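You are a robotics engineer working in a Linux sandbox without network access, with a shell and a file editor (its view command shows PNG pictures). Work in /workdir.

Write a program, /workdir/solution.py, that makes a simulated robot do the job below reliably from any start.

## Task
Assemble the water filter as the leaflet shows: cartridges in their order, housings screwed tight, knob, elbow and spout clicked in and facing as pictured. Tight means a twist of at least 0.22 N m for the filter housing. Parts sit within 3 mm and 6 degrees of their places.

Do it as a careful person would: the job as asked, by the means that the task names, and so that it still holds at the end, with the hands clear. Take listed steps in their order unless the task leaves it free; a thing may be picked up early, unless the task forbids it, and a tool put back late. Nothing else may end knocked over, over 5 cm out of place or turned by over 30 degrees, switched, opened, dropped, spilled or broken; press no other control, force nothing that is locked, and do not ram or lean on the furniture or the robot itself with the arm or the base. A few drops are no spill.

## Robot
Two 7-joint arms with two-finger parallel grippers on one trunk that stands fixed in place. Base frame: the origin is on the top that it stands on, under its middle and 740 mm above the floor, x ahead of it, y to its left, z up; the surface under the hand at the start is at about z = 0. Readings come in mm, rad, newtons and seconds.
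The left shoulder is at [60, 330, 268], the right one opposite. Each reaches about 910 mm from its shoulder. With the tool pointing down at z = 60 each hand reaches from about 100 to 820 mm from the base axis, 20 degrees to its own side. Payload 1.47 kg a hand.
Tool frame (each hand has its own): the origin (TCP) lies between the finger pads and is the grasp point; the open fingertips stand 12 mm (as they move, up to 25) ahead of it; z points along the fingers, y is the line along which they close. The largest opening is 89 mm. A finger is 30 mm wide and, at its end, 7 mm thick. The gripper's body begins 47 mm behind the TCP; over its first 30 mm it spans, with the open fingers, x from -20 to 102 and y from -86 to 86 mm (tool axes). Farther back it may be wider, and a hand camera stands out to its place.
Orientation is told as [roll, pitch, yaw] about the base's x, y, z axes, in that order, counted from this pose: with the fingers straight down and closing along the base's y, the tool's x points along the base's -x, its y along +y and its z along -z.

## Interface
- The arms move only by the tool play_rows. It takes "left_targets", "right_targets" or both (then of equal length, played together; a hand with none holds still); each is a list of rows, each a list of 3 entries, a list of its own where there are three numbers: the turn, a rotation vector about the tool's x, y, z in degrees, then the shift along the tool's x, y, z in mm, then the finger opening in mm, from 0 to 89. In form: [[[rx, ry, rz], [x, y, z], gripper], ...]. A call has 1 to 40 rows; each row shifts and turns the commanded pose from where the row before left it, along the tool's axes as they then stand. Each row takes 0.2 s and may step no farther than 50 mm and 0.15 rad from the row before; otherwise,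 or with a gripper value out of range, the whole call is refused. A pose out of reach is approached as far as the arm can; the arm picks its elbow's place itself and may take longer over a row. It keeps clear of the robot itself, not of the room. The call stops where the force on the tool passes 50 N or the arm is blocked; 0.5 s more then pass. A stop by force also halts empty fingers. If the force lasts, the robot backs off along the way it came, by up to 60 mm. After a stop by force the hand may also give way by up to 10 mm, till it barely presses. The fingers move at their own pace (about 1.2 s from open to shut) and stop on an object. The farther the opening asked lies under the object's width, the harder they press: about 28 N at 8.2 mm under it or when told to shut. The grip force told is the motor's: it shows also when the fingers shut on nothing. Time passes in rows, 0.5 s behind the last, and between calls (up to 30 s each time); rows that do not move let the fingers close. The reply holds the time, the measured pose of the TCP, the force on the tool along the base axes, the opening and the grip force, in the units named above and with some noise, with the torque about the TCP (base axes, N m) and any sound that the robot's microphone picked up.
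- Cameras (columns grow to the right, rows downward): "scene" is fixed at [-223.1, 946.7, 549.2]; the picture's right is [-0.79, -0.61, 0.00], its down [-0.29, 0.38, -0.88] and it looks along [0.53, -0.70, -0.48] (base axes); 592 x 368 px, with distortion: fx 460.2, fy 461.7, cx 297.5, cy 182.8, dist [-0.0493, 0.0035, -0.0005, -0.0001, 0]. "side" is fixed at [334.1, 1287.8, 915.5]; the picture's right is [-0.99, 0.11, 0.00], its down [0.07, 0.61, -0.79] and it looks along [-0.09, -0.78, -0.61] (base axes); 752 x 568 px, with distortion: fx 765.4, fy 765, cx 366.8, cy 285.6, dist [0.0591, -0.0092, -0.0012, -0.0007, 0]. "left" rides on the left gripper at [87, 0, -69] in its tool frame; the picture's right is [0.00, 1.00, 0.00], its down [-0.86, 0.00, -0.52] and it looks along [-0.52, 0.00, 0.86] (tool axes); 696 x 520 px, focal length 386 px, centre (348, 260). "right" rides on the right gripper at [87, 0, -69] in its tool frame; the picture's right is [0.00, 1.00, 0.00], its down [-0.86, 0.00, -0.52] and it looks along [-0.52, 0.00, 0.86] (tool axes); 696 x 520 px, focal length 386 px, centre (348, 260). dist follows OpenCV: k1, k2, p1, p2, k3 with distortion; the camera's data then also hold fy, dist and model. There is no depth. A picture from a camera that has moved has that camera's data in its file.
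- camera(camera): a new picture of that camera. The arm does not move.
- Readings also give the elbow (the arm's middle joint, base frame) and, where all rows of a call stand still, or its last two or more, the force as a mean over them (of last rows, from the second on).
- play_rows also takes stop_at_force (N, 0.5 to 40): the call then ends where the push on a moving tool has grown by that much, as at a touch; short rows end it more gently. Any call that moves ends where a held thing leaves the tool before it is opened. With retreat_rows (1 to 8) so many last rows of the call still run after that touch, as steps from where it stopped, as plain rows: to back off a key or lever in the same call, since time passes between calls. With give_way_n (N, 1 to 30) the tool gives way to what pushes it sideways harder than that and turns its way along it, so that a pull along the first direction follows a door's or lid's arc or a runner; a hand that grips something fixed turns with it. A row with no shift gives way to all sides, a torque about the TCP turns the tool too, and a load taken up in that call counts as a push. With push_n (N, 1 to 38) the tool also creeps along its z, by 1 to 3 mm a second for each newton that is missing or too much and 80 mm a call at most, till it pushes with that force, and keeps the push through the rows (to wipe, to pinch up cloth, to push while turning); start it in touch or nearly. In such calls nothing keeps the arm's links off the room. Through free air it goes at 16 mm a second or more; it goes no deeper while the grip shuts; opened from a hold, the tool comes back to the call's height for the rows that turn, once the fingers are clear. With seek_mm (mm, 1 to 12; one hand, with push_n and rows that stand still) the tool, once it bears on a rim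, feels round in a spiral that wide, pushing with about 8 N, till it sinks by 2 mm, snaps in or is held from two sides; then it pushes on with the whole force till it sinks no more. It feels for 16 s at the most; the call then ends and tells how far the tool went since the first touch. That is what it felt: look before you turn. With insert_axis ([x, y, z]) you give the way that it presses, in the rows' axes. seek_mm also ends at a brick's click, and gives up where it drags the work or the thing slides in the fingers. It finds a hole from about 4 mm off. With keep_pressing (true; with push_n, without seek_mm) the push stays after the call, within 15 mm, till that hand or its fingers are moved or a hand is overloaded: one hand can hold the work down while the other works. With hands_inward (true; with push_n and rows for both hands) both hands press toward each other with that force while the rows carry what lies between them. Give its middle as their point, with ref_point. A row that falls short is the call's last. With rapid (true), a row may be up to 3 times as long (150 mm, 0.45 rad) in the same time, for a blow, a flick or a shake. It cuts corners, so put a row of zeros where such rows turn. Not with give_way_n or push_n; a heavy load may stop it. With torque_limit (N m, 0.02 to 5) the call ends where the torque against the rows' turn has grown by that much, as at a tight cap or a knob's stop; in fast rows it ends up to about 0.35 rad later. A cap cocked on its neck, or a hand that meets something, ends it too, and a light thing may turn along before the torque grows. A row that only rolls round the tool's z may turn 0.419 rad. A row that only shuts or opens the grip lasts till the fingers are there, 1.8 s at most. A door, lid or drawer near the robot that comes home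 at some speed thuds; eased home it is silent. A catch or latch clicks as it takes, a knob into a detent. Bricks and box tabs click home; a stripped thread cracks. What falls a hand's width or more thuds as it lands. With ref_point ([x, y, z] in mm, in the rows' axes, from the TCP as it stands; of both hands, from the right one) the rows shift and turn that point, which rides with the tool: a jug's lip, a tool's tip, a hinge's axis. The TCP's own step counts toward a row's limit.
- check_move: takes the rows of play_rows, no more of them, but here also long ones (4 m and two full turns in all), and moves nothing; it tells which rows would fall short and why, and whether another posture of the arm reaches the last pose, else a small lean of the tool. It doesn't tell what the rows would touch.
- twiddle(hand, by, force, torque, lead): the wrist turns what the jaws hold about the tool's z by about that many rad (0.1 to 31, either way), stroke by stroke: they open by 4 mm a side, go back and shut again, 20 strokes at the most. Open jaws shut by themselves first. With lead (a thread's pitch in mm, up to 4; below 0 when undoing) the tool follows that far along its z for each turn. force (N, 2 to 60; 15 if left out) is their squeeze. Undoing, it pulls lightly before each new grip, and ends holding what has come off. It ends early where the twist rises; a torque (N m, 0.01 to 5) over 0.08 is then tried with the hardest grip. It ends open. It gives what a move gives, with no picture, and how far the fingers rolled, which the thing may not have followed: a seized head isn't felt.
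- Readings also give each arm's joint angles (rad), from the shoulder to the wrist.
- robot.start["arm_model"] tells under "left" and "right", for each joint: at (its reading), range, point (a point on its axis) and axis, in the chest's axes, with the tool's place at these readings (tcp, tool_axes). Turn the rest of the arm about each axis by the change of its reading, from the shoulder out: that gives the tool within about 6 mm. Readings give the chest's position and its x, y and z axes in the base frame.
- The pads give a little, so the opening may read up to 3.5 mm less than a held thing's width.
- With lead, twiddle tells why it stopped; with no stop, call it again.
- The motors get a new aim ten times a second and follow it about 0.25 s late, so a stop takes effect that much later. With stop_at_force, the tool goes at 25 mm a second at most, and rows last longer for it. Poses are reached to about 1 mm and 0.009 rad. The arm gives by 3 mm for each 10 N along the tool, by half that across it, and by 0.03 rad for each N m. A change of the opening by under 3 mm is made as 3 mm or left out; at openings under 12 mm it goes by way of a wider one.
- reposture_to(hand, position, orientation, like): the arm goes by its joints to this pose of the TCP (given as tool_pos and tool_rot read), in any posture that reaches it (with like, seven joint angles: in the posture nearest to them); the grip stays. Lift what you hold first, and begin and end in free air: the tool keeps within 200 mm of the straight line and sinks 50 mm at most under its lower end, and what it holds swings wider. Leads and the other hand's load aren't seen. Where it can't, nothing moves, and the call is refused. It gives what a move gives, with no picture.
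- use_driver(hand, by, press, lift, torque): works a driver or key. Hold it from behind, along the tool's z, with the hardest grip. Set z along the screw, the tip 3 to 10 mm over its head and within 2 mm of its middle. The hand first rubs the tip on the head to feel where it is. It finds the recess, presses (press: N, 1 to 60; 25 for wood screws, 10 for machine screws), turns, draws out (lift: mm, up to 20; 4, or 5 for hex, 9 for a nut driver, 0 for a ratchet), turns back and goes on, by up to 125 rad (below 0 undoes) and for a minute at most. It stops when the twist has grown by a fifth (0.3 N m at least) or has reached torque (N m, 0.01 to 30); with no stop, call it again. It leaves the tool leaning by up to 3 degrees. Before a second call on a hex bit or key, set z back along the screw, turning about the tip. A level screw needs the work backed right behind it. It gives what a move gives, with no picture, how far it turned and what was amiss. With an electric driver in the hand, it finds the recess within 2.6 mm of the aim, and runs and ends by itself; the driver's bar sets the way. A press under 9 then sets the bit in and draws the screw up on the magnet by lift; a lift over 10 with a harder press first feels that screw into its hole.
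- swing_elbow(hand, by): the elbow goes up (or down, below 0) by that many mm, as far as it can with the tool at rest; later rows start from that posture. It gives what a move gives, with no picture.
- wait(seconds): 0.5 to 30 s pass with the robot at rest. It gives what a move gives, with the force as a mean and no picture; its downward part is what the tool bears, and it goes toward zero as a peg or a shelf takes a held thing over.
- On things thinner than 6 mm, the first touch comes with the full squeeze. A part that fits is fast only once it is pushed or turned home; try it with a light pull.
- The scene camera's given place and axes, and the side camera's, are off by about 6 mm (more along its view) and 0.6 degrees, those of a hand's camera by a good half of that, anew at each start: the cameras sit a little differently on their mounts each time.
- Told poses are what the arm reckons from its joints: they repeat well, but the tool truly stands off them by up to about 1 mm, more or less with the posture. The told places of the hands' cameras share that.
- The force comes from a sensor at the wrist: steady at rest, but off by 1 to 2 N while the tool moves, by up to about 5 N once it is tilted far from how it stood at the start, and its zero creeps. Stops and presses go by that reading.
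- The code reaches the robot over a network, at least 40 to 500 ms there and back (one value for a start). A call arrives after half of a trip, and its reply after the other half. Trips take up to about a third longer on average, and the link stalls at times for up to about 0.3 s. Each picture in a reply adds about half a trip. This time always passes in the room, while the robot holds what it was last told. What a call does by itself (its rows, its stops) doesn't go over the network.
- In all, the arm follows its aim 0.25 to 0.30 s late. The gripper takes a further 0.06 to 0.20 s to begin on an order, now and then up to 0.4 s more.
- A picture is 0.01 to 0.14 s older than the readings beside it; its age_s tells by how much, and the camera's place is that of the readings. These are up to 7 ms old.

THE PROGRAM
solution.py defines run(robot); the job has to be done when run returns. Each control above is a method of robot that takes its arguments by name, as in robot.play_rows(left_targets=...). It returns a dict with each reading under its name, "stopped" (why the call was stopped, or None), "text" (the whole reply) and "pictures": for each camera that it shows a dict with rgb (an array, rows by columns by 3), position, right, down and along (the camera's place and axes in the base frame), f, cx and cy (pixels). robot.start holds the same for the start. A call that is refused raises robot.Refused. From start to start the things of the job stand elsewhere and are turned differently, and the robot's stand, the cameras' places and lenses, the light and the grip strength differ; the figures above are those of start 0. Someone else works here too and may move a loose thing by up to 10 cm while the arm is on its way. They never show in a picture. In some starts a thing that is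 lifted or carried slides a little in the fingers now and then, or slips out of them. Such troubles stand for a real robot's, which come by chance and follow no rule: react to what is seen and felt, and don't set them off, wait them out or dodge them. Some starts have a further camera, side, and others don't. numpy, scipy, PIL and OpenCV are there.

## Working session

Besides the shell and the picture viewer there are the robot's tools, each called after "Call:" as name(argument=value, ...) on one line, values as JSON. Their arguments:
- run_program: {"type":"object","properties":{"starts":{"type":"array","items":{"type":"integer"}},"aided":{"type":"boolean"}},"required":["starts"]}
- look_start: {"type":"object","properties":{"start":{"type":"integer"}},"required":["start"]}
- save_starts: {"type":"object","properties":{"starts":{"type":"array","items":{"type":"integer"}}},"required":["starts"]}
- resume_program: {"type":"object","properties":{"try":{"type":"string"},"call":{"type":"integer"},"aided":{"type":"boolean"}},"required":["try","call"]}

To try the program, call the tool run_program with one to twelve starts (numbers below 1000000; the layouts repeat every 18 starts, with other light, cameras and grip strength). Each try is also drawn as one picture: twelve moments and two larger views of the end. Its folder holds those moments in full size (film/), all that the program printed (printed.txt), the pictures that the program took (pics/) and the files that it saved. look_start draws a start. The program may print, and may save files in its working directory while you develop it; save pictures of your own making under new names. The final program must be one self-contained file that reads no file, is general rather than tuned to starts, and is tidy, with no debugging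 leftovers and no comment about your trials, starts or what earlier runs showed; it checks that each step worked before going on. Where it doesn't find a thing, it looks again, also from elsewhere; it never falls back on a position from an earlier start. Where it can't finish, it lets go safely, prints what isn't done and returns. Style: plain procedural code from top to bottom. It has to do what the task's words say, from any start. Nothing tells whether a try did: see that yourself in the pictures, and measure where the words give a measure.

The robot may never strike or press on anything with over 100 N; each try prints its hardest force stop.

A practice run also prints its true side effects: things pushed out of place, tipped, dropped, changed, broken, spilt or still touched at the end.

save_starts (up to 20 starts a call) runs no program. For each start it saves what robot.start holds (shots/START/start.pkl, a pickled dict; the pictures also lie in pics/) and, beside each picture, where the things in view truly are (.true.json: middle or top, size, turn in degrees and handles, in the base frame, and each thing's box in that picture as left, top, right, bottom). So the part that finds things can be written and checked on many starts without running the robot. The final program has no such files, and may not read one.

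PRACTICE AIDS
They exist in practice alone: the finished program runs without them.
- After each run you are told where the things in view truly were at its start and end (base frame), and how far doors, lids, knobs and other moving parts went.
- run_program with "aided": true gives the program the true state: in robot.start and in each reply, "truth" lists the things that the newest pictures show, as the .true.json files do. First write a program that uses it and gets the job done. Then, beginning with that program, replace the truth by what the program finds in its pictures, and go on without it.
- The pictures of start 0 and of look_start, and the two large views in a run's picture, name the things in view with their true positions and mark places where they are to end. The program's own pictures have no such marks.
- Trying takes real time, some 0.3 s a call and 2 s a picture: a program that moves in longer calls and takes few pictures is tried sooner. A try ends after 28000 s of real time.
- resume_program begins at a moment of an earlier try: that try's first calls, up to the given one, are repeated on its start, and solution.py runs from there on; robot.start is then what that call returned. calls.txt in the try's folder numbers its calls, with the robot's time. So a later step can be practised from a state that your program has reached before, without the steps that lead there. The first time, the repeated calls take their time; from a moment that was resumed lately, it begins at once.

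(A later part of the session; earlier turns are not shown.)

```bash
cd /workdir; wc -l src/*; cat src/a_head.py src/b_arm.py src/c_move.py
```

```text
   61 src/a_head.py
  261 src/b_arm.py
  171 src/c_move.py
   61 src/d_look.py
  159 src/e_fit.py
  100 src/f_parts.py
  256 src/g_find.py
  165 src/h_survey.py
  154 src/i_plan.py
  358 src/j_work.py
  277 src/k_main.py
 2023 total
"""Assembles the water filter as its leaflet shows. Lengths are in mm, angles in degrees (joints in rad)."""
import warnings
from itertools import chain, islice, product

import cv2
import numpy as np
from scipy import ndimage
from scipy.spatial.transform import Rotation

cv2.setNumThreads(1)
warnings.filterwarnings("ignore", "Gimbal lock")
HANDS = ("left", "right")
X, Y, Z = np.eye(3)
bot = {}      # the robot, its last readings, the cameras' mounts, what each hand holds
world = {}    # the base, the parts and everything else that has been seen on the table


class Trouble(Exception):
    """A step did not work out and has to be begun again from a fresh look."""


# ---------------------------------------------------------------- poses

def pose(turn=None, place=(0, 0, 0)):
    T = np.eye(4)
    T[:3, :3] = np.eye(3) if turn is None else turn
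    T[:3, 3] = place
    return T


def spin(axis, degrees):
    return Rotation.from_rotvec(np.radians(degrees) * np.asarray(axis, float)).as_matrix()


def inverse(T):
    return pose(T[:3, :3].T, -T[:3, :3].T @ T[:3, 3])


def apply(T, points):
    return np.asarray(points, float) @ T[:3, :3].T + T[:3, 3]


def shifted(T, by):
    return pose(T[:3, :3], T[:3, 3] + by)


def unit(v):
    return v / np.maximum(np.linalg.norm(v, axis=-1, keepdims=True), 1e-9)


def heading(v):
    return np.degrees(np.arctan2(v[1], v[0]))


FINGERS_DOWN = np.diag([-1.0, 1, -1])


def tool_turn(yaw, pitch=0):
    return spin(Z, yaw) @ spin(Y, pitch) @ FINGERS_DOWN


# ---------------------------------------------------------------- the arms

UPPER_ARM, FOREARM, WRIST = np.array([[52.5, 0, 293], [-77.5, 0, 342.5], [-76, 0, 246.7]])
TOOL_FLIP = np.diag([-1.0, -1, 1])
JOINT_SIGN = {"left": np.array([-1, 1, -1, 1, -1, 1, -1.0]), "right": np.ones(7)}
SIDE = {"left": 1, "right": -1}
JOINT_LOW = np.array([-3.054, -1.5, -3.054, -0.052, -3.054, -1.658, -3.054])
JOINT_HIGH = np.array([3.054, 2.059, 3.054, 3.159, 3.054, 3.106, 3.054])
PARKED = np.array([-0.55, -0.7, 0, 1.8, 0, 2.04, 0])
# Balls that cover the left arm's links (link, x, y, z, radius); the right arm is its mirror image.
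LINK_BALLS = np.array([
    [0, 0, 0, -220, 47], [0, 0, 0, -165, 47], [0, 0, 0, -110, 47], [0, 0, 0, -55, 47], [0, 0, 0, 0, 52],
    [0, 0, -45, 0, 52], [1, 0, -90, 0, 50], [1, 0, -90, 55, 48], [1, 0, -90, 110, 50], [1, 0, -45, 110, 50],
    [1, 0, 0, 110, 52], [1, 0, 0, 165, 47], [2, 0, 0, 215, 48], [2, 25, -20, 255, 48], [2, 52, -20, 293, 48],
    [2, 52, 25, 293, 48], [3, 0, 75, 0, 46], [3, -38, 70, 45, 46], [3, -77, 50, 90, 46], [3, -77, 0, 90, 48],
    [3, -77, 0, 140, 45], [4, 0, 0, -155, 45], [4, 0, 25, -115, 42], [4, 0, 60, -80, 40], [4, 0, 62, -40, 40],
    [4, 0, 58, 0, 44], [5, 0, -10, 0, 48], [5, -38, 0, -5, 46], [5, -76, 0, -10, 48], [5, -76, 0, 40, 45]], float)
LINK_OF_BALL = LINK_BALLS[:, 0].astype(int)
# Balls that cover the gripper's body and its camera (x, y, z, radius in the tool frame).
BODY_BALLS = np.array([
    [0, 0, -165, 42], [0, 42, -165, 16], [0, -42, -165, 16], [0, 16, -132, 40], [0, -16, -132, 40],
    [0, 22, -100, 34], [0, -22, -100, 34], [0, 31, -68, 24], [0, 0, -68, 24], [0, -31, -68, 24],
    [-40, 0, -108, 26], [87, 0, -78, 24], [58, 0, -98, 14]], float)


def fingertip(gap):
    """How far the fingertips stand ahead of the tool's origin."""
    return float(np.interp(gap, [0, 8, 17, 30, 40, 52, 70, 89], [24.6, 25.3, 25.4, 25.1, 24.4, 22.9, 19, 12.3]))


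def hand_balls(gap):
    """The gripper at this opening as balls in the tool frame, a small safety margin included."""
    pad = [[x, y, 2, 2] for x in (-15, -7.5, 0, 7.5, 15) for y in (0, 6.5)]
    pad += [[x, y, back, 2.5] for back in (11, 25, 40) for x, y in ((-15, 3), (15, 3), (-8, 13), (8, 13), (0, 0))]
    links = [[x, y, back, 15] for x in (-6, 6) for y, back in ((8, 50), (24, 60), (38, 73))]
    one = np.array(pad + links) * [1, 1, -1, 1] + [0, gap / 2, fingertip(gap), 0]
    return np.vstack([BODY_BALLS + [0, 0, 0, 4], one, one * [1, -1, 1, 1]])


def axis_turns(angle, about):
    i, j = ((0, 1), (2, 0))[about == "y"]
    M = np.zeros(np.shape(angle) + (3, 3))
    M[..., 3 - i - j, 3 - i - j] = 1
    M[..., i, i] = M[..., j, j] = np.cos(angle)
    M[..., j, i] = np.sin(angle)
    M[..., i, j] = -np.sin(angle)
    return M


def link_frames(hand, q):
    """Axes and origins of the six links and the tool, for each row of joint angles."""
    q = np.atleast_2d(q) * JOINT_SIGN[hand]
    turns = [axis_turns(q[:, 0], "z")]
    for k in range(1, 7):
        turns.append(turns[-1] @ axis_turns(q[:, k], "zy"[k % 2]))
    shoulder = np.broadcast_to(bot["shoulder"][hand], (len(q), 3))
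    elbow = shoulder + turns[2] @ UPPER_ARM
    wrist = elbow + turns[3] @ FOREARM
    origins = [shoulder, shoulder, shoulder, elbow, wrist, wrist, wrist + turns[5] @ WRIST]
    return np.stack(turns[:6] + [turns[6] @ TOOL_FLIP], 1), np.stack(origins, 1)


def tool_at(hand, q):
    turns, origins = link_frames(hand, q)
    return pose(turns[0, 6], origins[0, 6])


def arm_balls(hand, q, tool_balls):
    """Centres (posture, ball, xyz) and radii of the balls round the links and then those that ride on the tool."""
    turns, origins = link_frames(hand, q)
    local = LINK_BALLS[:, 1:4] * [1, SIDE[hand], 1]
    links = origins[:, LINK_OF_BALL] + np.einsum("nbij,bj->nbi", turns[:, LINK_OF_BALL], local)
    tool = origins[:, 6:] + tool_balls[:, :3] @ turns[:, 6].transpose(0, 2, 1)
    return np.concatenate([links, tool], 1), np.r_[LINK_BALLS[:, 4], tool_balls[:, 3]]


def postures(hand, T):
    """Joint angles that reach this tool pose, in closed form for a sweep of the last joint."""
    q7 = np.radians(np.arange(-165, 166, 5.0))
    R6 = T[:3, :3] @ TOOL_FLIP @ axis_turns(-q7, "z")
    span = T[:3, 3] - R6 @ WRIST - bot["shoulder"][hand]
    a, b = np.linalg.norm(UPPER_ARM), np.linalg.norm(FOREARM)
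    bend = ((span ** 2).sum(1) - a * a - b * b) / (2 * a * b)
    q4 = np.arctan2(*UPPER_ARM[::2]) - np.arctan2(*FOREARM[::2]) + np.arccos(np.clip(bend, -1, 1))
    in4 = axis_turns(-q4, "y") @ UPPER_ARM + FOREARM
    in6 = np.einsum("nji,nj->ni", R6, span)
    rest = in4[:, 0] ** 2 - in6[:, 1] ** 2
    found = []
    for wrist_side in (1, -1):
        x = wrist_side * np.sqrt(np.maximum(rest, 0))
        q6 = np.arctan2(x, in4[:, 2]) - np.arctan2(in6[:, 0], in6[:, 2])
        q5 = np.arctan2(0, in4[:, 0]) - np.arctan2(in6[:, 1], x)
        M = R6 @ axis_turns(-q6, "y") @ axis_turns(-q5, "z") @ axis_turns(-q4, "y")
        for s in (1, -1):
            q = np.c_[np.arctan2(s * M[:, 1, 2], s * M[:, 0, 2]), s * np.arccos(np.clip(M[:, 2, 2], -1, 1)),
                      np.arctan2(s * M[:, 2, 1], -s * M[:, 2, 0]), q4, q5, q6, q7]
            q = ((q + np.pi) % (2 * np.pi) - np.pi) * JOINT_SIGN[hand]
            found.append(q[(abs(bend) < 0.985) & (rest > 0) & (joint_room(q) > 0.06)])
    return np.vstack(found)


def joint_room(q):
    return np.minimum(q - JOINT_LOW, JOINT_HIGH - q).min(-1)


def follow(hand, q, goal, margin=0.04):
    """Where the joints go when rows lead the tool straight to the goal, and for which postures that works."""
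    q = np.array(np.atleast_2d(q))
    fine = np.ones(len(q), bool)
    for share in (1 / 3, 1 / 2, 1, 1, 1):
        turns, origins = link_frames(hand, q)
        axes = np.stack([turns[:, k, :, 2 - k % 2] for k in range(7)], 1) * JOINT_SIGN[hand][:, None]
        J = np.concatenate([np.cross(axes, origins[:, 6:] - origins), 200 * axes], 2).transpose(0, 2, 1)
        twist = Rotation.from_matrix(goal[..., :3, :3] @ turns[:, 6].transpose(0, 2, 1)).as_rotvec()
        error = np.c_[goal[..., :3, 3] - origins[:, 6], 200 * twist]
        pull = np.linalg.solve(J @ J.transpose(0, 2, 1) + 25 * np.eye(6), share * error[..., None])
        step = (J.transpose(0, 2, 1) @ pull)[..., 0]
        q += step
        fine &= (joint_room(q) > margin) & (abs(step).max(1) < 0.6)
    return q, fine & (abs(error).max(1) < 1)


# ---------------------------------------------------------------- solids and free space

MAP_CORNER, MAP_SHAPE, FIELD_CELL = np.array([-200, -1000]), (130, 270, 42), 8.0
CRUISE_HEIGHT = 110


def rod(a, b, radius, paint=None, bore=0):
    """A cylinder or tube from a to b, as (pose, half sizes, bore, paint). A block has None for its bore."""
    a, b = np.array(a, float), np.array(b, float)
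    z = unit(b - a)
    x = unit(np.cross(Y if abs(z[1]) < 0.9 else X, z))
    half = np.array([radius, radius, np.linalg.norm(b - a) / 2])
    return pose(np.c_[x, np.cross(z, x), z], (a + b) / 2), half, bore, paint


def post(bottom, top, radius, paint=None, bore=0, at=(0, 0)):
    return rod([*at, bottom], [*at, top], radius, paint, bore)


def block(low, high, paint=None):
    low, high = np.array(low, float), np.array(high, float)
    return pose(None, (low + high) / 2), (high - low) / 2, None, paint


def placed(solids, T):
    return [(T @ own, *rest) for own, *rest in solids]


def distance_to(points, solids, limit=60.0):
    """Signed distance from each point to the nearest solid, up to the limit."""
    nearest = np.full(len(points), limit)
    low, high = points.min(0) - limit, points.max(0) + limit
    for T, half, bore, _ in solids:
        extent = abs(T[:3, :3]) @ half
        if (T[:3, 3] + extent < low).any() or (T[:3, 3] - extent > high).any():
            continue
        local = abs((points - T[:3, 3]) @ T[:3, :3])
        over = local - half
        if bore is not None:
            radius = np.hypot(local[:, 0], local[:, 1])
            over = np.c_[np.maximum(radius - half[0], bore - radius if bore else -np.inf), over[:, 2]]
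        gap = np.sqrt((np.maximum(over, 0) ** 2).sum(1)) + np.minimum(over.max(1), 0)
        np.minimum(nearest, gap, out=nearest)
    return nearest


def stand_solids():
    """The robot's mast and the feet of its arms."""
    solids = [post(0, 48, 54), post(0, 85, 30), block([-115, -30, 80], [84, 30, 104]),
              rod([-20, 0, 100], [-180, 0, 1000], 30)]
    for x, y, _ in bot["shoulder"].values():
        solids += [post(0, 14, 64, at=(x, y)), post(0, 190, 46, at=(x, y)), block([x - 90, y - 30, 0], [x, y + 30, 65])]
    return solids


def room_gap(centres, radii, without=None):
    """For each set of balls, its least distance to the table and to all that stands on it, bar one part."""
    points = centres.reshape(-1, 3)
    solids = world["fixed"] + [s for part in world["parts"] if part is not without for s in solids_of(part)]
    gap = np.minimum(distance_to(points, solids, 90.0), clutter_distance(points))
    gap = np.minimum(gap, np.minimum(points[:, :2] - world["walls"][0], world["walls"][1] - points[:, :2]).min(1))
    return (gap.reshape(centres.shape[:-1]) - radii).min(-1)


def clutter_distance(points):
    cells = (points - [*MAP_CORNER, 0]) / FIELD_CELL - 0.5
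    gap = ndimage.map_coordinates(world["field"], cells.T, order=1, mode="nearest")
    return gap + np.maximum(0, points[:, 2] - FIELD_CELL * world["field"].shape[2])


def ball_gap(centres, radii, others, other_radii):
    square = (centres ** 2).sum(-1)[..., None] + (others ** 2).sum(-1)[..., None, :] - 2 * centres @ np.swapaxes(others, -1, -2)
    return (np.sqrt(np.maximum(square, 0)) - radii[:, None] - other_radii).min((-1, -2))


def other_hand(hand):
    return HANDS[1 - HANDS.index(hand)]


def arm_gap(hand, q, tool_balls, other_q, without=None):
    """Spare room of the arm in each posture: from itself, from the other arm and, for its links, from the room."""
    centres, radii = arm_balls(hand, q, tool_balls)
    link = np.r_[LINK_OF_BALL, np.full(len(tool_balls), 6)]
    others, other_radii = arm_balls(other_hand(hand), other_q, hand_balls(89)[::2])
    gap = ball_gap(centres[:, link > 0], radii[link > 0], others[0], other_radii) - 15
    for far, near, margin in ((link == 6, link <= 2, 20), ((link == 4) | (link == 5), link <= 1, 6),
                              (link == 6, (link == 3) | (np.arange(len(link)) == 21), 0), (link == 3, link == 0, 0)):
        gap = np.minimum(gap, ball_gap(centres[:, far], radii[far], centres[:, near], radii[near]) - margin)
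    moving = (link >= 2) & (link <= 5)
    floor = (centres[:, moving, 2] - radii[moving]).min(1)
    return np.minimum(gap, np.minimum(room_gap(centres[:, moving], radii[moving], without), floor) - 15)


def tool_gap(poses, tool_balls, without=None):
    """For each list of poses, the tool's least distance to the table and to all that stands on it, bar one part.

    The berth that the robot gives the feet of its arms counts as taken.
    """
    poses, radii = np.asarray(poses), tool_balls[:, 3]
    centres = poses[..., None, :3, 3] + tool_balls[:, :3] @ np.swapaxes(poses[..., :3, :3], -1, -2)
    floor = (centres[..., 2] - radii).min(-1) + 1
    berth = np.interp(centres[..., 2], [0, 15, 35, 55, 100, 140, 180], [66, 71, 78, 81, 81, 73, 69]) + np.minimum(radii, 0.5 + 0.7 * radii)
    gap = np.min([np.linalg.norm(centres[..., :2] - shoulder[:2], axis=-1) - berth for shoulder in bot["shoulder"].values()], 0)
    gap = np.minimum(np.where(centres[..., 2] < 300, gap, np.inf).min(-1), room_gap(centres, radii, without))
    return np.where(floor > 0, gap, floor).min(-1)


def reach(hand, ways, tool_balls, without=None):
    """Which of these lists of poses rows can lead the tool through best, as (cost, first joints, number), or None."""
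    ways = np.array(ways)
    between = ways[:, 1:].copy()
    between[..., 3] = (ways[:, 1:, :, 3] + ways[:, :-1, :, 3]) / 2
    spare = tool_gap(np.concatenate([ways, between], 1), tool_balls, without)
    found = [(k, postures(hand, ways[k, 0])) for k in np.flatnonzero(spare > 0)]
    if not sum(len(q) for _, q in found):
        return None
    number, q = np.concatenate([np.full(len(q), k) for k, q in found]), np.vstack([q for _, q in found])
    awkward = (0.6 * q[:, 2] ** 2 + 0.3 * q[:, 4] ** 2 + 0.2 * q[:, 0] ** 2 + 6 * np.maximum(0, 0.35 - joint_room(q))
               + 2 * np.maximum(0, 0.35 - abs(q[:, 5])) + 2 * np.maximum(0, 1.4 - q[:, 3])
               + np.maximum(0, 420 - link_frames(hand, q)[1][:, 3, 2]) / 150)
    tight = np.maximum(0, 14 - spare) / 5 + world["chance"].uniform(0, world["unrest"], len(ways))
    costs = awkward + 0.05 * ((q - joints(hand)) ** 2).sum(1) + tight[number]
    best = None
    for batch in np.array_split(np.argsort(costs), len(q) // 60 + 1)[:12]:
        if best and costs[batch[0]] > best[0] - 0.3:
            break
        gap = arm_gap(hand, q[batch], tool_balls[:len(BODY_BALLS)], PARKED, without)
        batch, gap = batch[gap > 0], gap[gap > 0]
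        now, cost = q[batch], costs[batch]
        for step in range(1, ways.shape[1] if len(batch) else 0):
            now, fine = follow(hand, now, ways[number[batch], step])
            gap = np.minimum(gap, arm_gap(hand, now, tool_balls[:len(BODY_BALLS)], PARKED, without))
            cost = np.where(fine & (gap > 0), cost + 3 * np.maximum(0, 0.25 - joint_room(now)), np.inf)
        cost = cost + np.maximum(0, 25 - gap) / 10
        if cost.min(initial=np.inf) < (best[0] if best else np.inf):
            best = cost.min(), q[batch[cost.argmin()]], number[batch[cost.argmin()]]
    return best


# ---------------------------------------------------------------- moving

def joints(hand):
    return np.array(bot["reading"][hand + "_joint angles"])


def tool_pose(hand):
    reading = bot["reading"]
    return pose(Rotation.from_euler("xyz", reading[hand + "_tool_rot"]).as_matrix() @ FINGERS_DOWN,
                reading[hand + "_tool_pos"])


def opening(hand):
    return bot["reading"][hand + "_finger_gap"]


def play(hand, rows, **options):
    """Plays (turn, shift) rows at the present opening. Tells whether they ran to their end."""
    rows = [[[float(v) for v in turn], [float(v) for v in shift], float(bot["grip"][hand])] for turn, shift in rows]
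    for first in range(0, len(rows), 40):
        bot["reading"] = bot["robot"].play_rows(**{hand + "_targets": rows[first:first + 40]}, **options)
        sounds = " ".join(line for line in bot["reading"]["text"].split("\n") if line.startswith("heard"))
        bot["clicked"] = bot["clicked"] or "snap" in sounds or "click" in sounds
        if bot["reading"]["stopped"] or "out of reach" in bot["reading"]["text"]:
            return False
    return True


def still(count=1):
    return [(np.zeros(3), np.zeros(3))] * count


def straight_rows(start, goal, step):
    turn = Rotation.from_matrix(start[:3, :3].T @ goal[:3, :3]).as_rotvec()
    shift = start[:3, :3].T @ (goal[:3, 3] - start[:3, 3])
    count = int(max(1, np.ceil(np.linalg.norm(shift) / step), np.ceil(np.linalg.norm(turn) / 0.12)))
    return [(np.degrees(turn / count), Rotation.from_rotvec(-turn * k / count).apply(shift / count)) for k in range(count)]


def move(hand, goal, step=30, touch=None):
    """Moves straight to the goal. With touch (N), ends at that push and tells whether it came."""
    rows = straight_rows(tool_pose(hand), goal, step)
    if play(hand, rows, stop_at_force=touch) if touch else play(hand, rows + still()):
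        return False
    reason = bot["reading"]["stopped"] or "out of reach"
    if not touch or "as much as was asked" not in reason:
        raise Trouble(f"the {hand} hand was stopped: {reason}")
    return True


def nudge(hand, by, step=30, touch=None):
    return move(hand, shifted(tool_pose(hand), by), step, touch)


def push_down(hand, force, rows, **options):
    play(hand, still(rows), push_n=force, insert_axis=(-tool_pose(hand)[2, :3]).tolist(), **options)


def set_grip(hand, gap):
    if gap != bot["grip"][hand]:
        bot["grip"][hand] = gap
        play(hand, still())


def riding_balls(hand):
    """The gripper and what it holds."""
    balls = hand_balls(opening(hand))
    part = bot["held"][hand]
    return balls if part is None else np.vstack([balls, load_balls(part["kind"], part["in_hand"])])


def posture_gaps(hand, q, balls):
    """For each posture, the spare room of the arm and that of the tool, and the tool's height."""
    centres, radii = arm_balls(hand, q, balls)
    centres, radii = centres[:, len(LINK_BALLS):], radii[len(LINK_BALLS):]
    return np.c_[arm_gap(hand, q, balls, joints(other_hand(hand)), bot["held"][hand]),
                 room_gap(centres, radii, bot["held"][hand]), (centres[..., 2] - radii).min(1)]


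def route_to(hand, goal_q):
    """A clear way to a posture, as the postures between which the joints go straight; None if none is found."""
    ends, balls, chance = np.array([joints(hand), goal_q]), riding_balls(hand), world["chance"]
    end_gaps, end_places = posture_gaps(hand, ends, balls), link_frames(hand, ends)[1][:, 6]

    def clear_up_to(a, b):
        """How far from a toward b there is room to spare. Near the ends, no more room is asked for than there is."""
        q = np.linspace(a, b, 3 + int(abs(b - a).max() / 0.04))
        away = np.linalg.norm(link_frames(hand, q)[1][:, 6:] - end_places, axis=2)
        needed = (end_gaps - 3 + np.maximum(away - 40, 0)[..., None] * [0.03, 0.08, 0.15]).min(1)
        fine = (posture_gaps(hand, q, balls) > np.minimum(needed, [8, 30, CRUISE_HEIGHT + 10])).all(1)
        return b if fine.all() else q[max(fine.argmin() - 2, 0)]

    def grow(tree, aim):
        """Adds to a list of ways one that goes on from the nearest of them toward the aim, and gives it."""
        way = min(tree, key=lambda way: ((way[-1] - aim) ** 2 * [3, 3, 2, 2, 1, 1, 0.3]).sum())
        reached = clear_up_to(way[-1], aim)
        if reached is aim or abs(reached - way[-1]).max() > 0.05:
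            tree.append(way + [reached])
            return tree[-1]
        return way

    trees = [[[q]] for q in ends]
    for turn in range(700):
        side = turn % 2
        if turn == 0:
            aim = goal_q
        elif turn < 7:
            aim = follow(hand, ends[side], shifted(tool_at(hand, ends[side]), 60 * ((turn + 1) // 2) * Z))[0][0]
        else:
            aim = ends[side] + chance.uniform() ** 2 * (ends[1 - side] - ends[side]) + chance.normal(size=7) * chance.uniform(0.1, 0.9)
        if turn and (joint_room(aim) < 0.1 or link_frames(hand, aim)[1][0, 4:, 0].min() < -200):
            continue
        ways = [grow(trees[side], aim)]
        ways.append(grow(trees[1 - side], ways[0][-1]))
        if ways[0][-1] is ways[1][-1]:
            stops, route = ways[side] + ways[1 - side][-2::-1], []
            while len(stops) > 1:
                stops = stops[next(k for k in range(len(stops) - 1, 0, -1) if k == 1 or clear_up_to(stops[0], stops[k]) is stops[k]):]
                route.append(stops[0])
            return route
    return None


def swing(hand, q, goal=None, halvings=2):
    """Goes straight by the joints to this posture, in halves where the tool strays far from a line or the robot refuses.

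    Tells whether it got there.
    """
    start = joints(hand)
    places = link_frames(hand, np.linspace(start, q, 9))[1][:, 6]
    stray = np.linalg.norm(places - np.linspace(places[0], places[-1], 9), axis=1).max()
    if stray > 130 or places[:, 2].min() < min(places[0, 2], places[-1, 2]) - 35:
        return swing(hand, (start + q) / 2) and swing(hand, q, goal)
    goal = tool_at(hand, q) if goal is None else goal
    angles = Rotation.from_matrix(goal[:3, :3] @ FINGERS_DOWN).as_euler("xyz")
    try:
        bot["reading"] = bot["robot"].reposture_to(hand=hand, position=goal[:3, 3].tolist(), orientation=angles.tolist(),
                                                   like=q.tolist())
    except bot["robot"].Refused:
        return halvings > 0 and swing(hand, (start + q) / 2, None, halvings - 1) and swing(hand, q, goal, halvings - 1)
    if bot["reading"]["stopped"]:
        raise Trouble(f"the {hand} arm was stopped: {bot['reading']['stopped']}")
    return abs(joints(hand) - q).max() < 0.4


def travel(hand, q, goal=None):
    """Brings the arm to a posture by a clear way. Tells whether it got there."""
    for attempt in range(4):
        route = route_to(hand, q)
        if route is None:
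            return False
        if all(swing(hand, via) for via in route[:-1]) and swing(hand, q, goal):
            return True
    return False


def is_parked(hand):
    return abs(joints(hand) - PARKED).max() < 0.15


def park(hand):
    return is_parked(hand) or travel(hand, PARKED)


def bring(hand, q, goal):
    """Parks the other arm and brings this one to the goal."""
    if not park(other_hand(hand)) and not (park(hand) and park(other_hand(hand))):
        raise Trouble("the arms are in each other's way")
    return travel(hand, q, goal)
```

```bash
cd /workdir; cat src/j_work.py
```

```text
# ---------------------------------------------------------------- taking and leaving parts

# For each part, heights over its seat: where it may first touch, and where it rests before it is pressed, screwed or
# dropped home; and how far the hand may lean as it puts the part there.
CARTRIDGE_FIT = (27, 0, 45)
FITS = {"ring": (21, 19, 0), "white cartridge": CARTRIDGE_FIT, "black cartridge": CARTRIDGE_FIT,
        "orange cartridge": CARTRIDGE_FIT, "cap": (7, 0, 30), "housing": (87, 10, 0), "knob": (11, 1.5, 15),
        "cup": (6, 0, 30), "elbow": (14.5, 1.5, 15), "spout": (15, 1, 15)}
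# Where to feel for a hole, along the camera's view and across it. A picture tells less along the view.
FEELERS = sorted(([0.95 * (i + j % 2 / 2), 0.8 * j, 0] for i, j in product(range(-5, 6), repeat=2)),
                 key=lambda off: np.hypot(off[0], 1.4 * off[1]))
THREAD_PITCH = 3
TIGHT = 0.33


def tilt_between(T, other):
    return np.degrees(np.arccos(np.clip(T[:3, 2] @ other[:3, 2], -1, 1)))


def look_again(part, views):
    """Brings a loose part's pose up to date from close pictures, or marks it as lost."""
    kind, was, others = part["kind"], part["pose"], other_solids(part)
    askew = 3 < tilt_between(was, np.eye(4)) % 90 < 87
    T, sure, _ = confirm(views, kind, was, [3, 3, 2, 4, 4, 5] if askew else [3, 3, 0.5, 0.7, 0.7, 5], others)
    note("look_again", kind, sure, apply(T - was, middle(kind)), tilt_between(T, was))
    if sure < 0.5:
        here = centre_of(part)[:2]
        found = find(views, kind, here - 130, here + 130, others, 1, [was])
        if found and found[0][0] > max(sure + 0.1, 0.42):
            sure, T = found[0]
            part["pose"] = T
            raise Trouble(f"the {kind} has moved")
    if sure < 0.3:
        lose(part, centre_of(part))
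        raise Trouble(f"the {kind} is not where it was")
    part["pose"] = T


def check_load(hand):
    part = bot["held"][hand]
    if part and opening(hand) < bot["grip"][hand] + 2.2:
        bot["held"][hand] = None
        lose(part, tool_pose(hand)[:3, 3])
        raise Trouble(f"the {part['kind']} slipped out of the {hand} hand")


def twist(hand, by, torque):
    """Turns a housing along its thread by so many rad. Tells whether the twist rose to this torque (N m)."""
    bot["reading"] = bot["robot"].twiddle(hand=hand, by=by, force=20, torque=torque, lead=float(np.sign(by)) * THREAD_PITCH)
    bot["grip"][hand] = opening(hand)
    note("  twiddle", tool_pose(hand)[:3, 3], " ".join(bot["reading"]["text"].split("\n")[-3:]).split("]]")[-1])
    return "rose to the torque" in bot["reading"]["text"]


def take(part, plan):
    """Looks at the part from just above it, comes down round it, grips it and lifts it clear."""
    hand, kind, width = plan["hand"], part["kind"], plan["width"]
    _, q, way, part["pose"] = plan["take"]
    if not bring(hand, q, way[0]):
        raise Trouble(f"the {hand} arm has no clear way to the {kind}")
    set_grip(hand, wide_for(kind, width))
    look_again(part, [snap(hand)])
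    back, tool, lifted = way_at(kind, part["pose"], plan["in_hand"], way[2][2, 3] - way[1][2, 3])
    if tool_gap([back, (back + tool) / 2, tool], hand_balls(wide_for(kind, width)), part) < -1:
        raise Trouble(f"there is no room round the {kind}")
    move(hand, back)
    near = tool + (back - tool) * 0.06
    blocked = move(hand, near, 5, touch=5)
    if not blocked and kind == "ring":
        move(hand, shifted(tool, -2.5 * Z), 0.8, touch=2)
    elif blocked or move(hand, tool, 2, touch=4) and np.linalg.norm((tool_pose(hand) - tool)[:3, 3]) > 2.5:
        move(hand, back)
        raise Trouble(f"the fingers met something on their way to the {kind}")
    set_grip(hand, width - 10 if width > 22 else 0)
    note("grip", kind, opening(hand), (tool_pose(hand) - tool)[:3, 3])
    if abs(opening(hand) - width + 0.7) > 3:
        set_grip(hand, wide_for(kind, width))
        move(hand, back)
        raise Trouble(f"the fingers did not close on the {kind}")
    in_hand = shifted(plan["in_hand"], (inverse(tool_pose(hand)) @ tool)[:3, 3] * [1, 0, 1])
    part.update(home=plan["take"], pose=None, in_hand=in_hand, width=width)
    bot["held"][hand] = part
    if part.pop("threaded", False):
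        twist(hand, -26, 0.6)
        set_grip(hand, width - 10)
    nudge(hand, 18 * Z, 5)
    move(hand, lifted, 15)
    check_load(hand)


def measure_load(hand, view):
    """Finds how the part sits in the hand, for it may have slid down or, more seldom, tipped. Tells whether it shows."""
    part = bot["held"][hand]
    kind, was = part["kind"], view["tool"] @ part["in_hand"]
    pinch = pose(spin(Z, heading(view["tool"][:3, 1]) - 90), apply(view["tool"], (fingertip(part["width"]) - 4) * Z))

    def fit_from(axis, tip, drop, spread):
        start = shifted(pinch @ pose(spin(axis, tip)) @ inverse(pinch) @ was, -drop * Z)
        return confirm([view], kind, start, spread, about=pinch, widths=(3, 1.5, 0.8, 0.5, 0.4))

    def merit(fit):
        strayed = 0.004 * tilt_between(fit[0], was) + 0.06 * min(1, np.linalg.norm((fit[0] - was)[:3, 3]) / 4)
        return (fit[1] - 0.15 - strayed) * np.sqrt(min(fit[2], fits[0][2] + 10))

    fits = [fit_from(Y, 0, drop, [0.7, 0.4, 1 if drop else 0.5, 0.7, 1, 1]) for drop in range(0, 21, 2)]
    first = fits[0][1]
    if max(fits, key=merit)[1] < 0.5:
        tips = product((X, Y), range(-84, 85, 8), [0]) if kind == "ring" else product([Y], range(-36, 37, 8), (0, 6, 12))
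        fits += [fit_from(*tip, [2, 0.5, 2, 2, 4, 2]) for tip in tips]
    T, sure, _ = max(fits, key=merit)
    change = inverse(pinch) @ T @ inverse(was) @ pinch
    note("in hand", part["kind"], first, sure, change[:3, 3], np.degrees(Rotation.from_matrix(change[:3, :3]).as_rotvec()))
    if sure > 0.35:
        part["in_hand"] = inverse(view["tool"]) @ T
    return sure > 0.35


def tool_for(hand, T):
    """The tool's pose that brings the held part into this pose. A round part may be turned in any way about its axis."""
    part = bot["held"][hand]
    tool = T @ inverse(part["in_hand"])
    if part["kind"] not in FACING and abs(T[2, 2]) > 0.9:
        tool = pose(spin(Z, heading(tool_pose(hand)[:3, 1]) - heading(tool[:3, 1])), T[:3, 3]) @ pose(None, -T[:3, 3]) @ tool
    return tool


def has_room(hand, tool):
    part = bot["held"][hand]
    return (tool_gap([tool], hand_balls(loose_for(part["kind"], part["width"])), part) > -2
            and follow(hand, joints(hand), tool, -0.1)[1][0])


def carry(hand, leg):
    if not bring(hand, leg[1], leg[2][0]):
        raise Trouble(f"the {hand} arm has no clear way with the {bot['held'][hand]['kind']}")
    check_load(hand)


def let_go(hand, T):
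    """Opens the fingers round a part that now rests in this pose, and draws back."""
    part = bot["held"][hand]
    set_grip(hand, loose_for(part["kind"], part["width"]))
    part["pose"], bot["held"][hand] = T, None
    play(hand, still(2))
    back = unit(0.6 * Z - tool_pose(hand)[:3, 2])
    nudge(hand, 30 * back, 6)
    nudge(hand, 90 * back)


def put_down(hand, leg):
    """Sets the held part down on the table, or back where it came from, feeling for the touch."""
    part, (_, _, way, T) = bot["held"][hand], leg
    carry(hand, leg)
    measure_load(hand, snap(hand))
    tool = tool_for(hand, T)
    if not has_room(hand, tool):
        tool = way[1]
    move(hand, pose(tool[:3, :3], [*tool[:2, 3], tool_pose(hand)[2, 3]]))
    if part["kind"] in FACING and T[2, 2] > 0.9:
        if move(hand, shifted(tool, 20 * Z), 5, touch=5) or not feel_in(hand, tool, 18, 3):
            raise Trouble(f"the {part['kind']} does not go back")
    elif not move(hand, shifted(tool, 8 * Z), 5, touch=4):
        move(hand, shifted(tool, -12 * Z), 1, touch=2.5)
    check_load(hand)
    note("put down", part["kind"], (tool_pose(hand) - tool)[:3, 3])
    let_go(hand, tool_pose(hand) @ part["in_hand"])


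def hover(hand, tool):
    """Moves to a pose nearby, and again while the held part misses its place."""
    for attempt in range(3):
        move(hand, tool, 3)
        if np.linalg.norm(((tool_pose(hand) - tool) @ bot["held"][hand]["in_hand"])[:2, 3]) < 0.3:
            break


def feel_in(hand, tool, height, slack):
    """Lowers the held part from this height over the pose till it rests. At a rim it feels round, and on where it sinks."""
    view = spin(Z, heading(tool[:3, :3] @ CAMERA[:3, 2]))
    centre, deepest, number = np.zeros(3), np.inf, 0
    for attempt in range(32):
        off = centre + view @ FEELERS[number]
        hover(hand, shifted(tool, off + height * Z))
        note("  over", (tool_pose(hand) - shifted(tool, off + height * Z))[:3, 3])
        move(hand, shifted(tool, off - 4 * Z), 1.2, touch=3)
        check_load(hand)
        left = tool_pose(hand)[2, 3] - tool[2, 3]
        note("  felt", attempt, off, left, (tool_pose(hand) - tool)[:3, 3])
        if left < slack:
            return True
        if left < deepest - 0.6:
            centre, deepest, number = (tool_pose(hand) - tool)[:3, 3] * [1, 1, 0], left, 0
        height, number = left + 3, number + 1
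    return False


def put_on_base(hand, leg):
    """Carries the held part over its place, aims by a picture of both, and lowers it till it rests. Gives its pose."""
    part, base = bot["held"][hand], world["base"]
    kind, (entry, rest, _) = part["kind"], FITS[part["kind"]]
    on_base = inverse(base["pose"]) @ leg[3]
    carry(hand, leg)
    for height in (entry - rest + 12, entry - rest + 3):
        view = snap(hand)
        check_load(hand)
        if not measure_load(hand, view):
            raise Trouble(f"it does not show how the {kind} sits in the hand")
        refit_base([view])
        T = base["pose"] @ on_base
        if kind == "cap":
            T = pose(T[:3, :3], cartridge_top([view], T) - 6.4 * Z)
        tool = tool_for(hand, T)
        note("aim", kind, (T - leg[3])[:3, 3], (tool - leg[2][1])[:3, 3])
        if not has_room(hand, tool):
            raise Trouble(f"the {kind} has slid too far in the fingers")
        move(hand, pose(tool[:3, :3], [*tool[:2, 3], max(tool_pose(hand)[2, 3], tool[2, 3] + height)]))
        if move(hand, shifted(tool, height * Z), 5, touch=4):
            raise Trouble(f"the {kind} met something over its place")
    if not feel_in(hand, tool, height, 2.5):
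        raise Trouble(f"the {kind} does not go in")
    if kind == "ring":
        hover(hand, pose(tool[:3, :3], [*tool[:2, 3], tool_pose(hand)[2, 3] + 1]))
    return T


def cartridge_top(views, T):
    """The middle of the top of the cartridge under this pose."""
    part = min((part for part in world["parts"] if "cartridge" in part["kind"] and part["seat"] is not None),
               key=lambda part: np.linalg.norm((part["pose"] - T)[:2, 3]))
    others = other_solids(part) + held_solids()
    fit, sure, _ = confirm(views, part["kind"], part["pose"], [0.4, 0.4, 0.3, 1, 1, 0.1], others, part["pose"], (2, 1, 0.6, 0.4))
    note("cartridge top", sure, apply(fit - part["pose"], 85.4 * Z))
    return apply(fit if sure > 0.25 else part["pose"], 85.4 * Z)


def click_in(hand, tool):
    """Presses the held part straight down, harder and harder, till it clicks or a light pull shows that it is fast."""
    for force in (17, 23, 30):
        play(hand, still(4), push_n=force, insert_axis=(-tool_pose(hand)[2, :3]).tolist())
        note("  press", force, (tool_pose(hand) - tool)[:3, 3], bot["reading"][hand + "_ft_force"], heard("snap", "click"))
        if heard("snap", "click"):
            return
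    move(hand, tool, 1)
    if not nudge(hand, 8 * Z, 1, touch=4):
        raise Trouble(f"the {bot['held'][hand]['kind']} does not click in")
    move(hand, tool, 1)


def screw_on(hand, seat):
    """Takes a new grip on the housing, square to its neck, and turns it. Tells whether it came tight."""
    bot["held"][hand]["threaded"] = True
    set_grip(hand, 62)
    height = seat[2, 3] + FITS["housing"][1] + 70 + fingertip(51)
    move(hand, pose(tool_turn(heading(-tool_pose(hand)[:3, 0])), [*seat[:2, 3], height]), 3)
    return any(twist(hand, 22, TIGHT) for attempt in range(3))


def sighted_at(part, T, views):
    """The pose near this one in which the pictures show the part, or None. A ring may have caught on the rim of its neck."""
    kind, others = part["kind"], other_solids(part)
    if kind == "ring":
        poses = [T] + [T @ pose(spin(Z, yaw)) @ pose(spin(Y, -19), -24 * X) @ pose(None, 25 * X) for yaw in range(0, 360, 20)]
        shares = [paint_share(views, SHAPES[kind], option, others) - 0.1 * (option is T) for option in poses]
        note("ring?", len(views), shares[0], max(shares[1:]))
        return poses[np.argmax(shares)] if max(shares) > 0.33 else None
    fit, sure, _ = confirm(views, kind, T, [1, 1, 2, 2, 2, 4], others, widths=(3, 1.5, 0.8, 0.5))
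    note("seated?", kind, len(views), sure, apply(fit - T, middle(kind)), tilt_between(fit, T), heading((T[:3, :3].T @ fit[:3, 0])))
    return fit if sure > {"knob": 0.25, "cup": 0.48}.get(kind, 0.35) else None


def is_seated(part, seat, views, leeway=1):
    """Whether the pictures show the part in this pose on the base. Its pose becomes what they show."""
    T = world["base"]["pose"] @ seat
    fit = part["pose"] = sighted_at(part, T, views)
    if fit is None:
        return False
    off = np.linalg.norm(apply(fit - T, middle(part["kind"])))
    turned = abs(heading(T[:3, :3].T @ fit[:3, 0])) if part["kind"] in FACING else 0
    if off < 2.3 * leeway and max(tilt_between(fit, T), turned) < 4.5 * leeway:
        part["pose"] = T
    return part["pose"] is T


def check_seat(part, views):
    """Makes sure that a fitted part is home, by these pictures and, in doubt, by more from round about."""
    seat = part["seat"]
    if is_seated(part, seat, views):
        return
    place = apply(world["base"]["pose"] @ seat, middle(part["kind"]))
    part["pose"] = world["base"]["pose"] @ seat
    views = close_views(place)
    refit_base(views)
    if not is_seated(part, seat, views, 3 if part["kind"] in CLICKING else 1.15):
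        part["seat"] = None
        if part["pose"] is None:
            lose(part, place)
        raise Trouble(f"the {part['kind']} is not home")


def finger_work(ways, gap, part):
    """Brings an empty hand with this opening to the start of the best of these ways. Gives hand and way, or None."""
    for hand in sorted(HANDS, key=is_parked):
        found = reach(hand, ways, hand_balls(gap), part)
        if found and bring(hand, found[1], ways[found[2]][0]):
            set_grip(hand, gap)
            return hand, ways[found[2]]
    return None


def press_ring(part, seat):
    """Pushes down a ring that has caught on the rim of its neck, with a finger on either side of the neck."""
    tools = [pose(tool_turn(heading(part["pose"][:3, 0]) + yaw), apply(world["base"]["pose"] @ seat, (6 + fingertip(45)) * Z))
             for yaw in (90, -90, 70, -70, 110, -110)]
    found = finger_work([[shifted(tool, 110 * Z), tool] for tool in tools], 50, part)
    if found:
        hand, (above, tool) = found
        set_grip(hand, 45)
        move(hand, shifted(tool, 22 * Z))
        move(hand, shifted(tool, 22 * Z))
        t = move(hand, tool, 1.5, touch=12)
        note("pressed", t, (tool_pose(hand) - tool)[:3, 3], np.array(bot["reading"][hand + "_ft_force"]))
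        set_grip(hand, 55)
        move(hand, above, 10)
        check_fitting(hand, part, seat)
    return bool(found)


def check_fitting(hand, part, seat):
    set_grip(hand, 89)
    part["seat"] = seat
    views = [snap(hand)]
    refit_base(views)
    check_seat(part, views)


def draw_ring(part, by):
    """Draws a ring that no hand can take so far along its rack or over the table, with shut fingers inside it."""
    way, ways = unit(by), []
    for yaw, lean in product(range(-60, 61, 15), (20, -20, 35, -35, 50, -50)):
        turn = tool_turn(heading(way) + yaw + 180 * (lean < 0), lean)
        tool = pose(turn, part["pose"][:3, 3] + 10 * way + 1.5 * Z - turn @ [-15 * np.sign(lean), 0, fingertip(0)])
        ways.append([shifted(tool, 120 * unit(0.6 * Z - turn[:, 2])), tool, shifted(tool, by + 8 * way), shifted(tool, by + 100 * Z)])
    found = finger_work(ways, 0, part)
    if found:
        hand, (back, *poses) = found
        was = part["pose"]
        look_again(part, [snap(hand)])
        inside, drawn, above = (shifted(tool, (part["pose"] - was)[:3, 3]) for tool in poses)
        move(hand, inside + (back - inside) * 0.1, 5, touch=4)
        if move(hand, inside, 1.2, touch=2.5):
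            nudge(hand, 1.2 * Z)
        note("drawing", (tool_pose(hand) - inside)[:3, 3])
        nudge(hand, (drawn - inside)[:3, 3], 4, touch=5)
        note("drawn", (tool_pose(hand) - drawn)[:3, 3])
        part["pose"] = shifted(part["pose"], ((tool_pose(hand) - inside)[:3, 3] - 8 * way) * [1, 1, 0])
        nudge(hand, -3 * way + 10 * Z, 3)
        move(hand, above)
    return bool(found)
```

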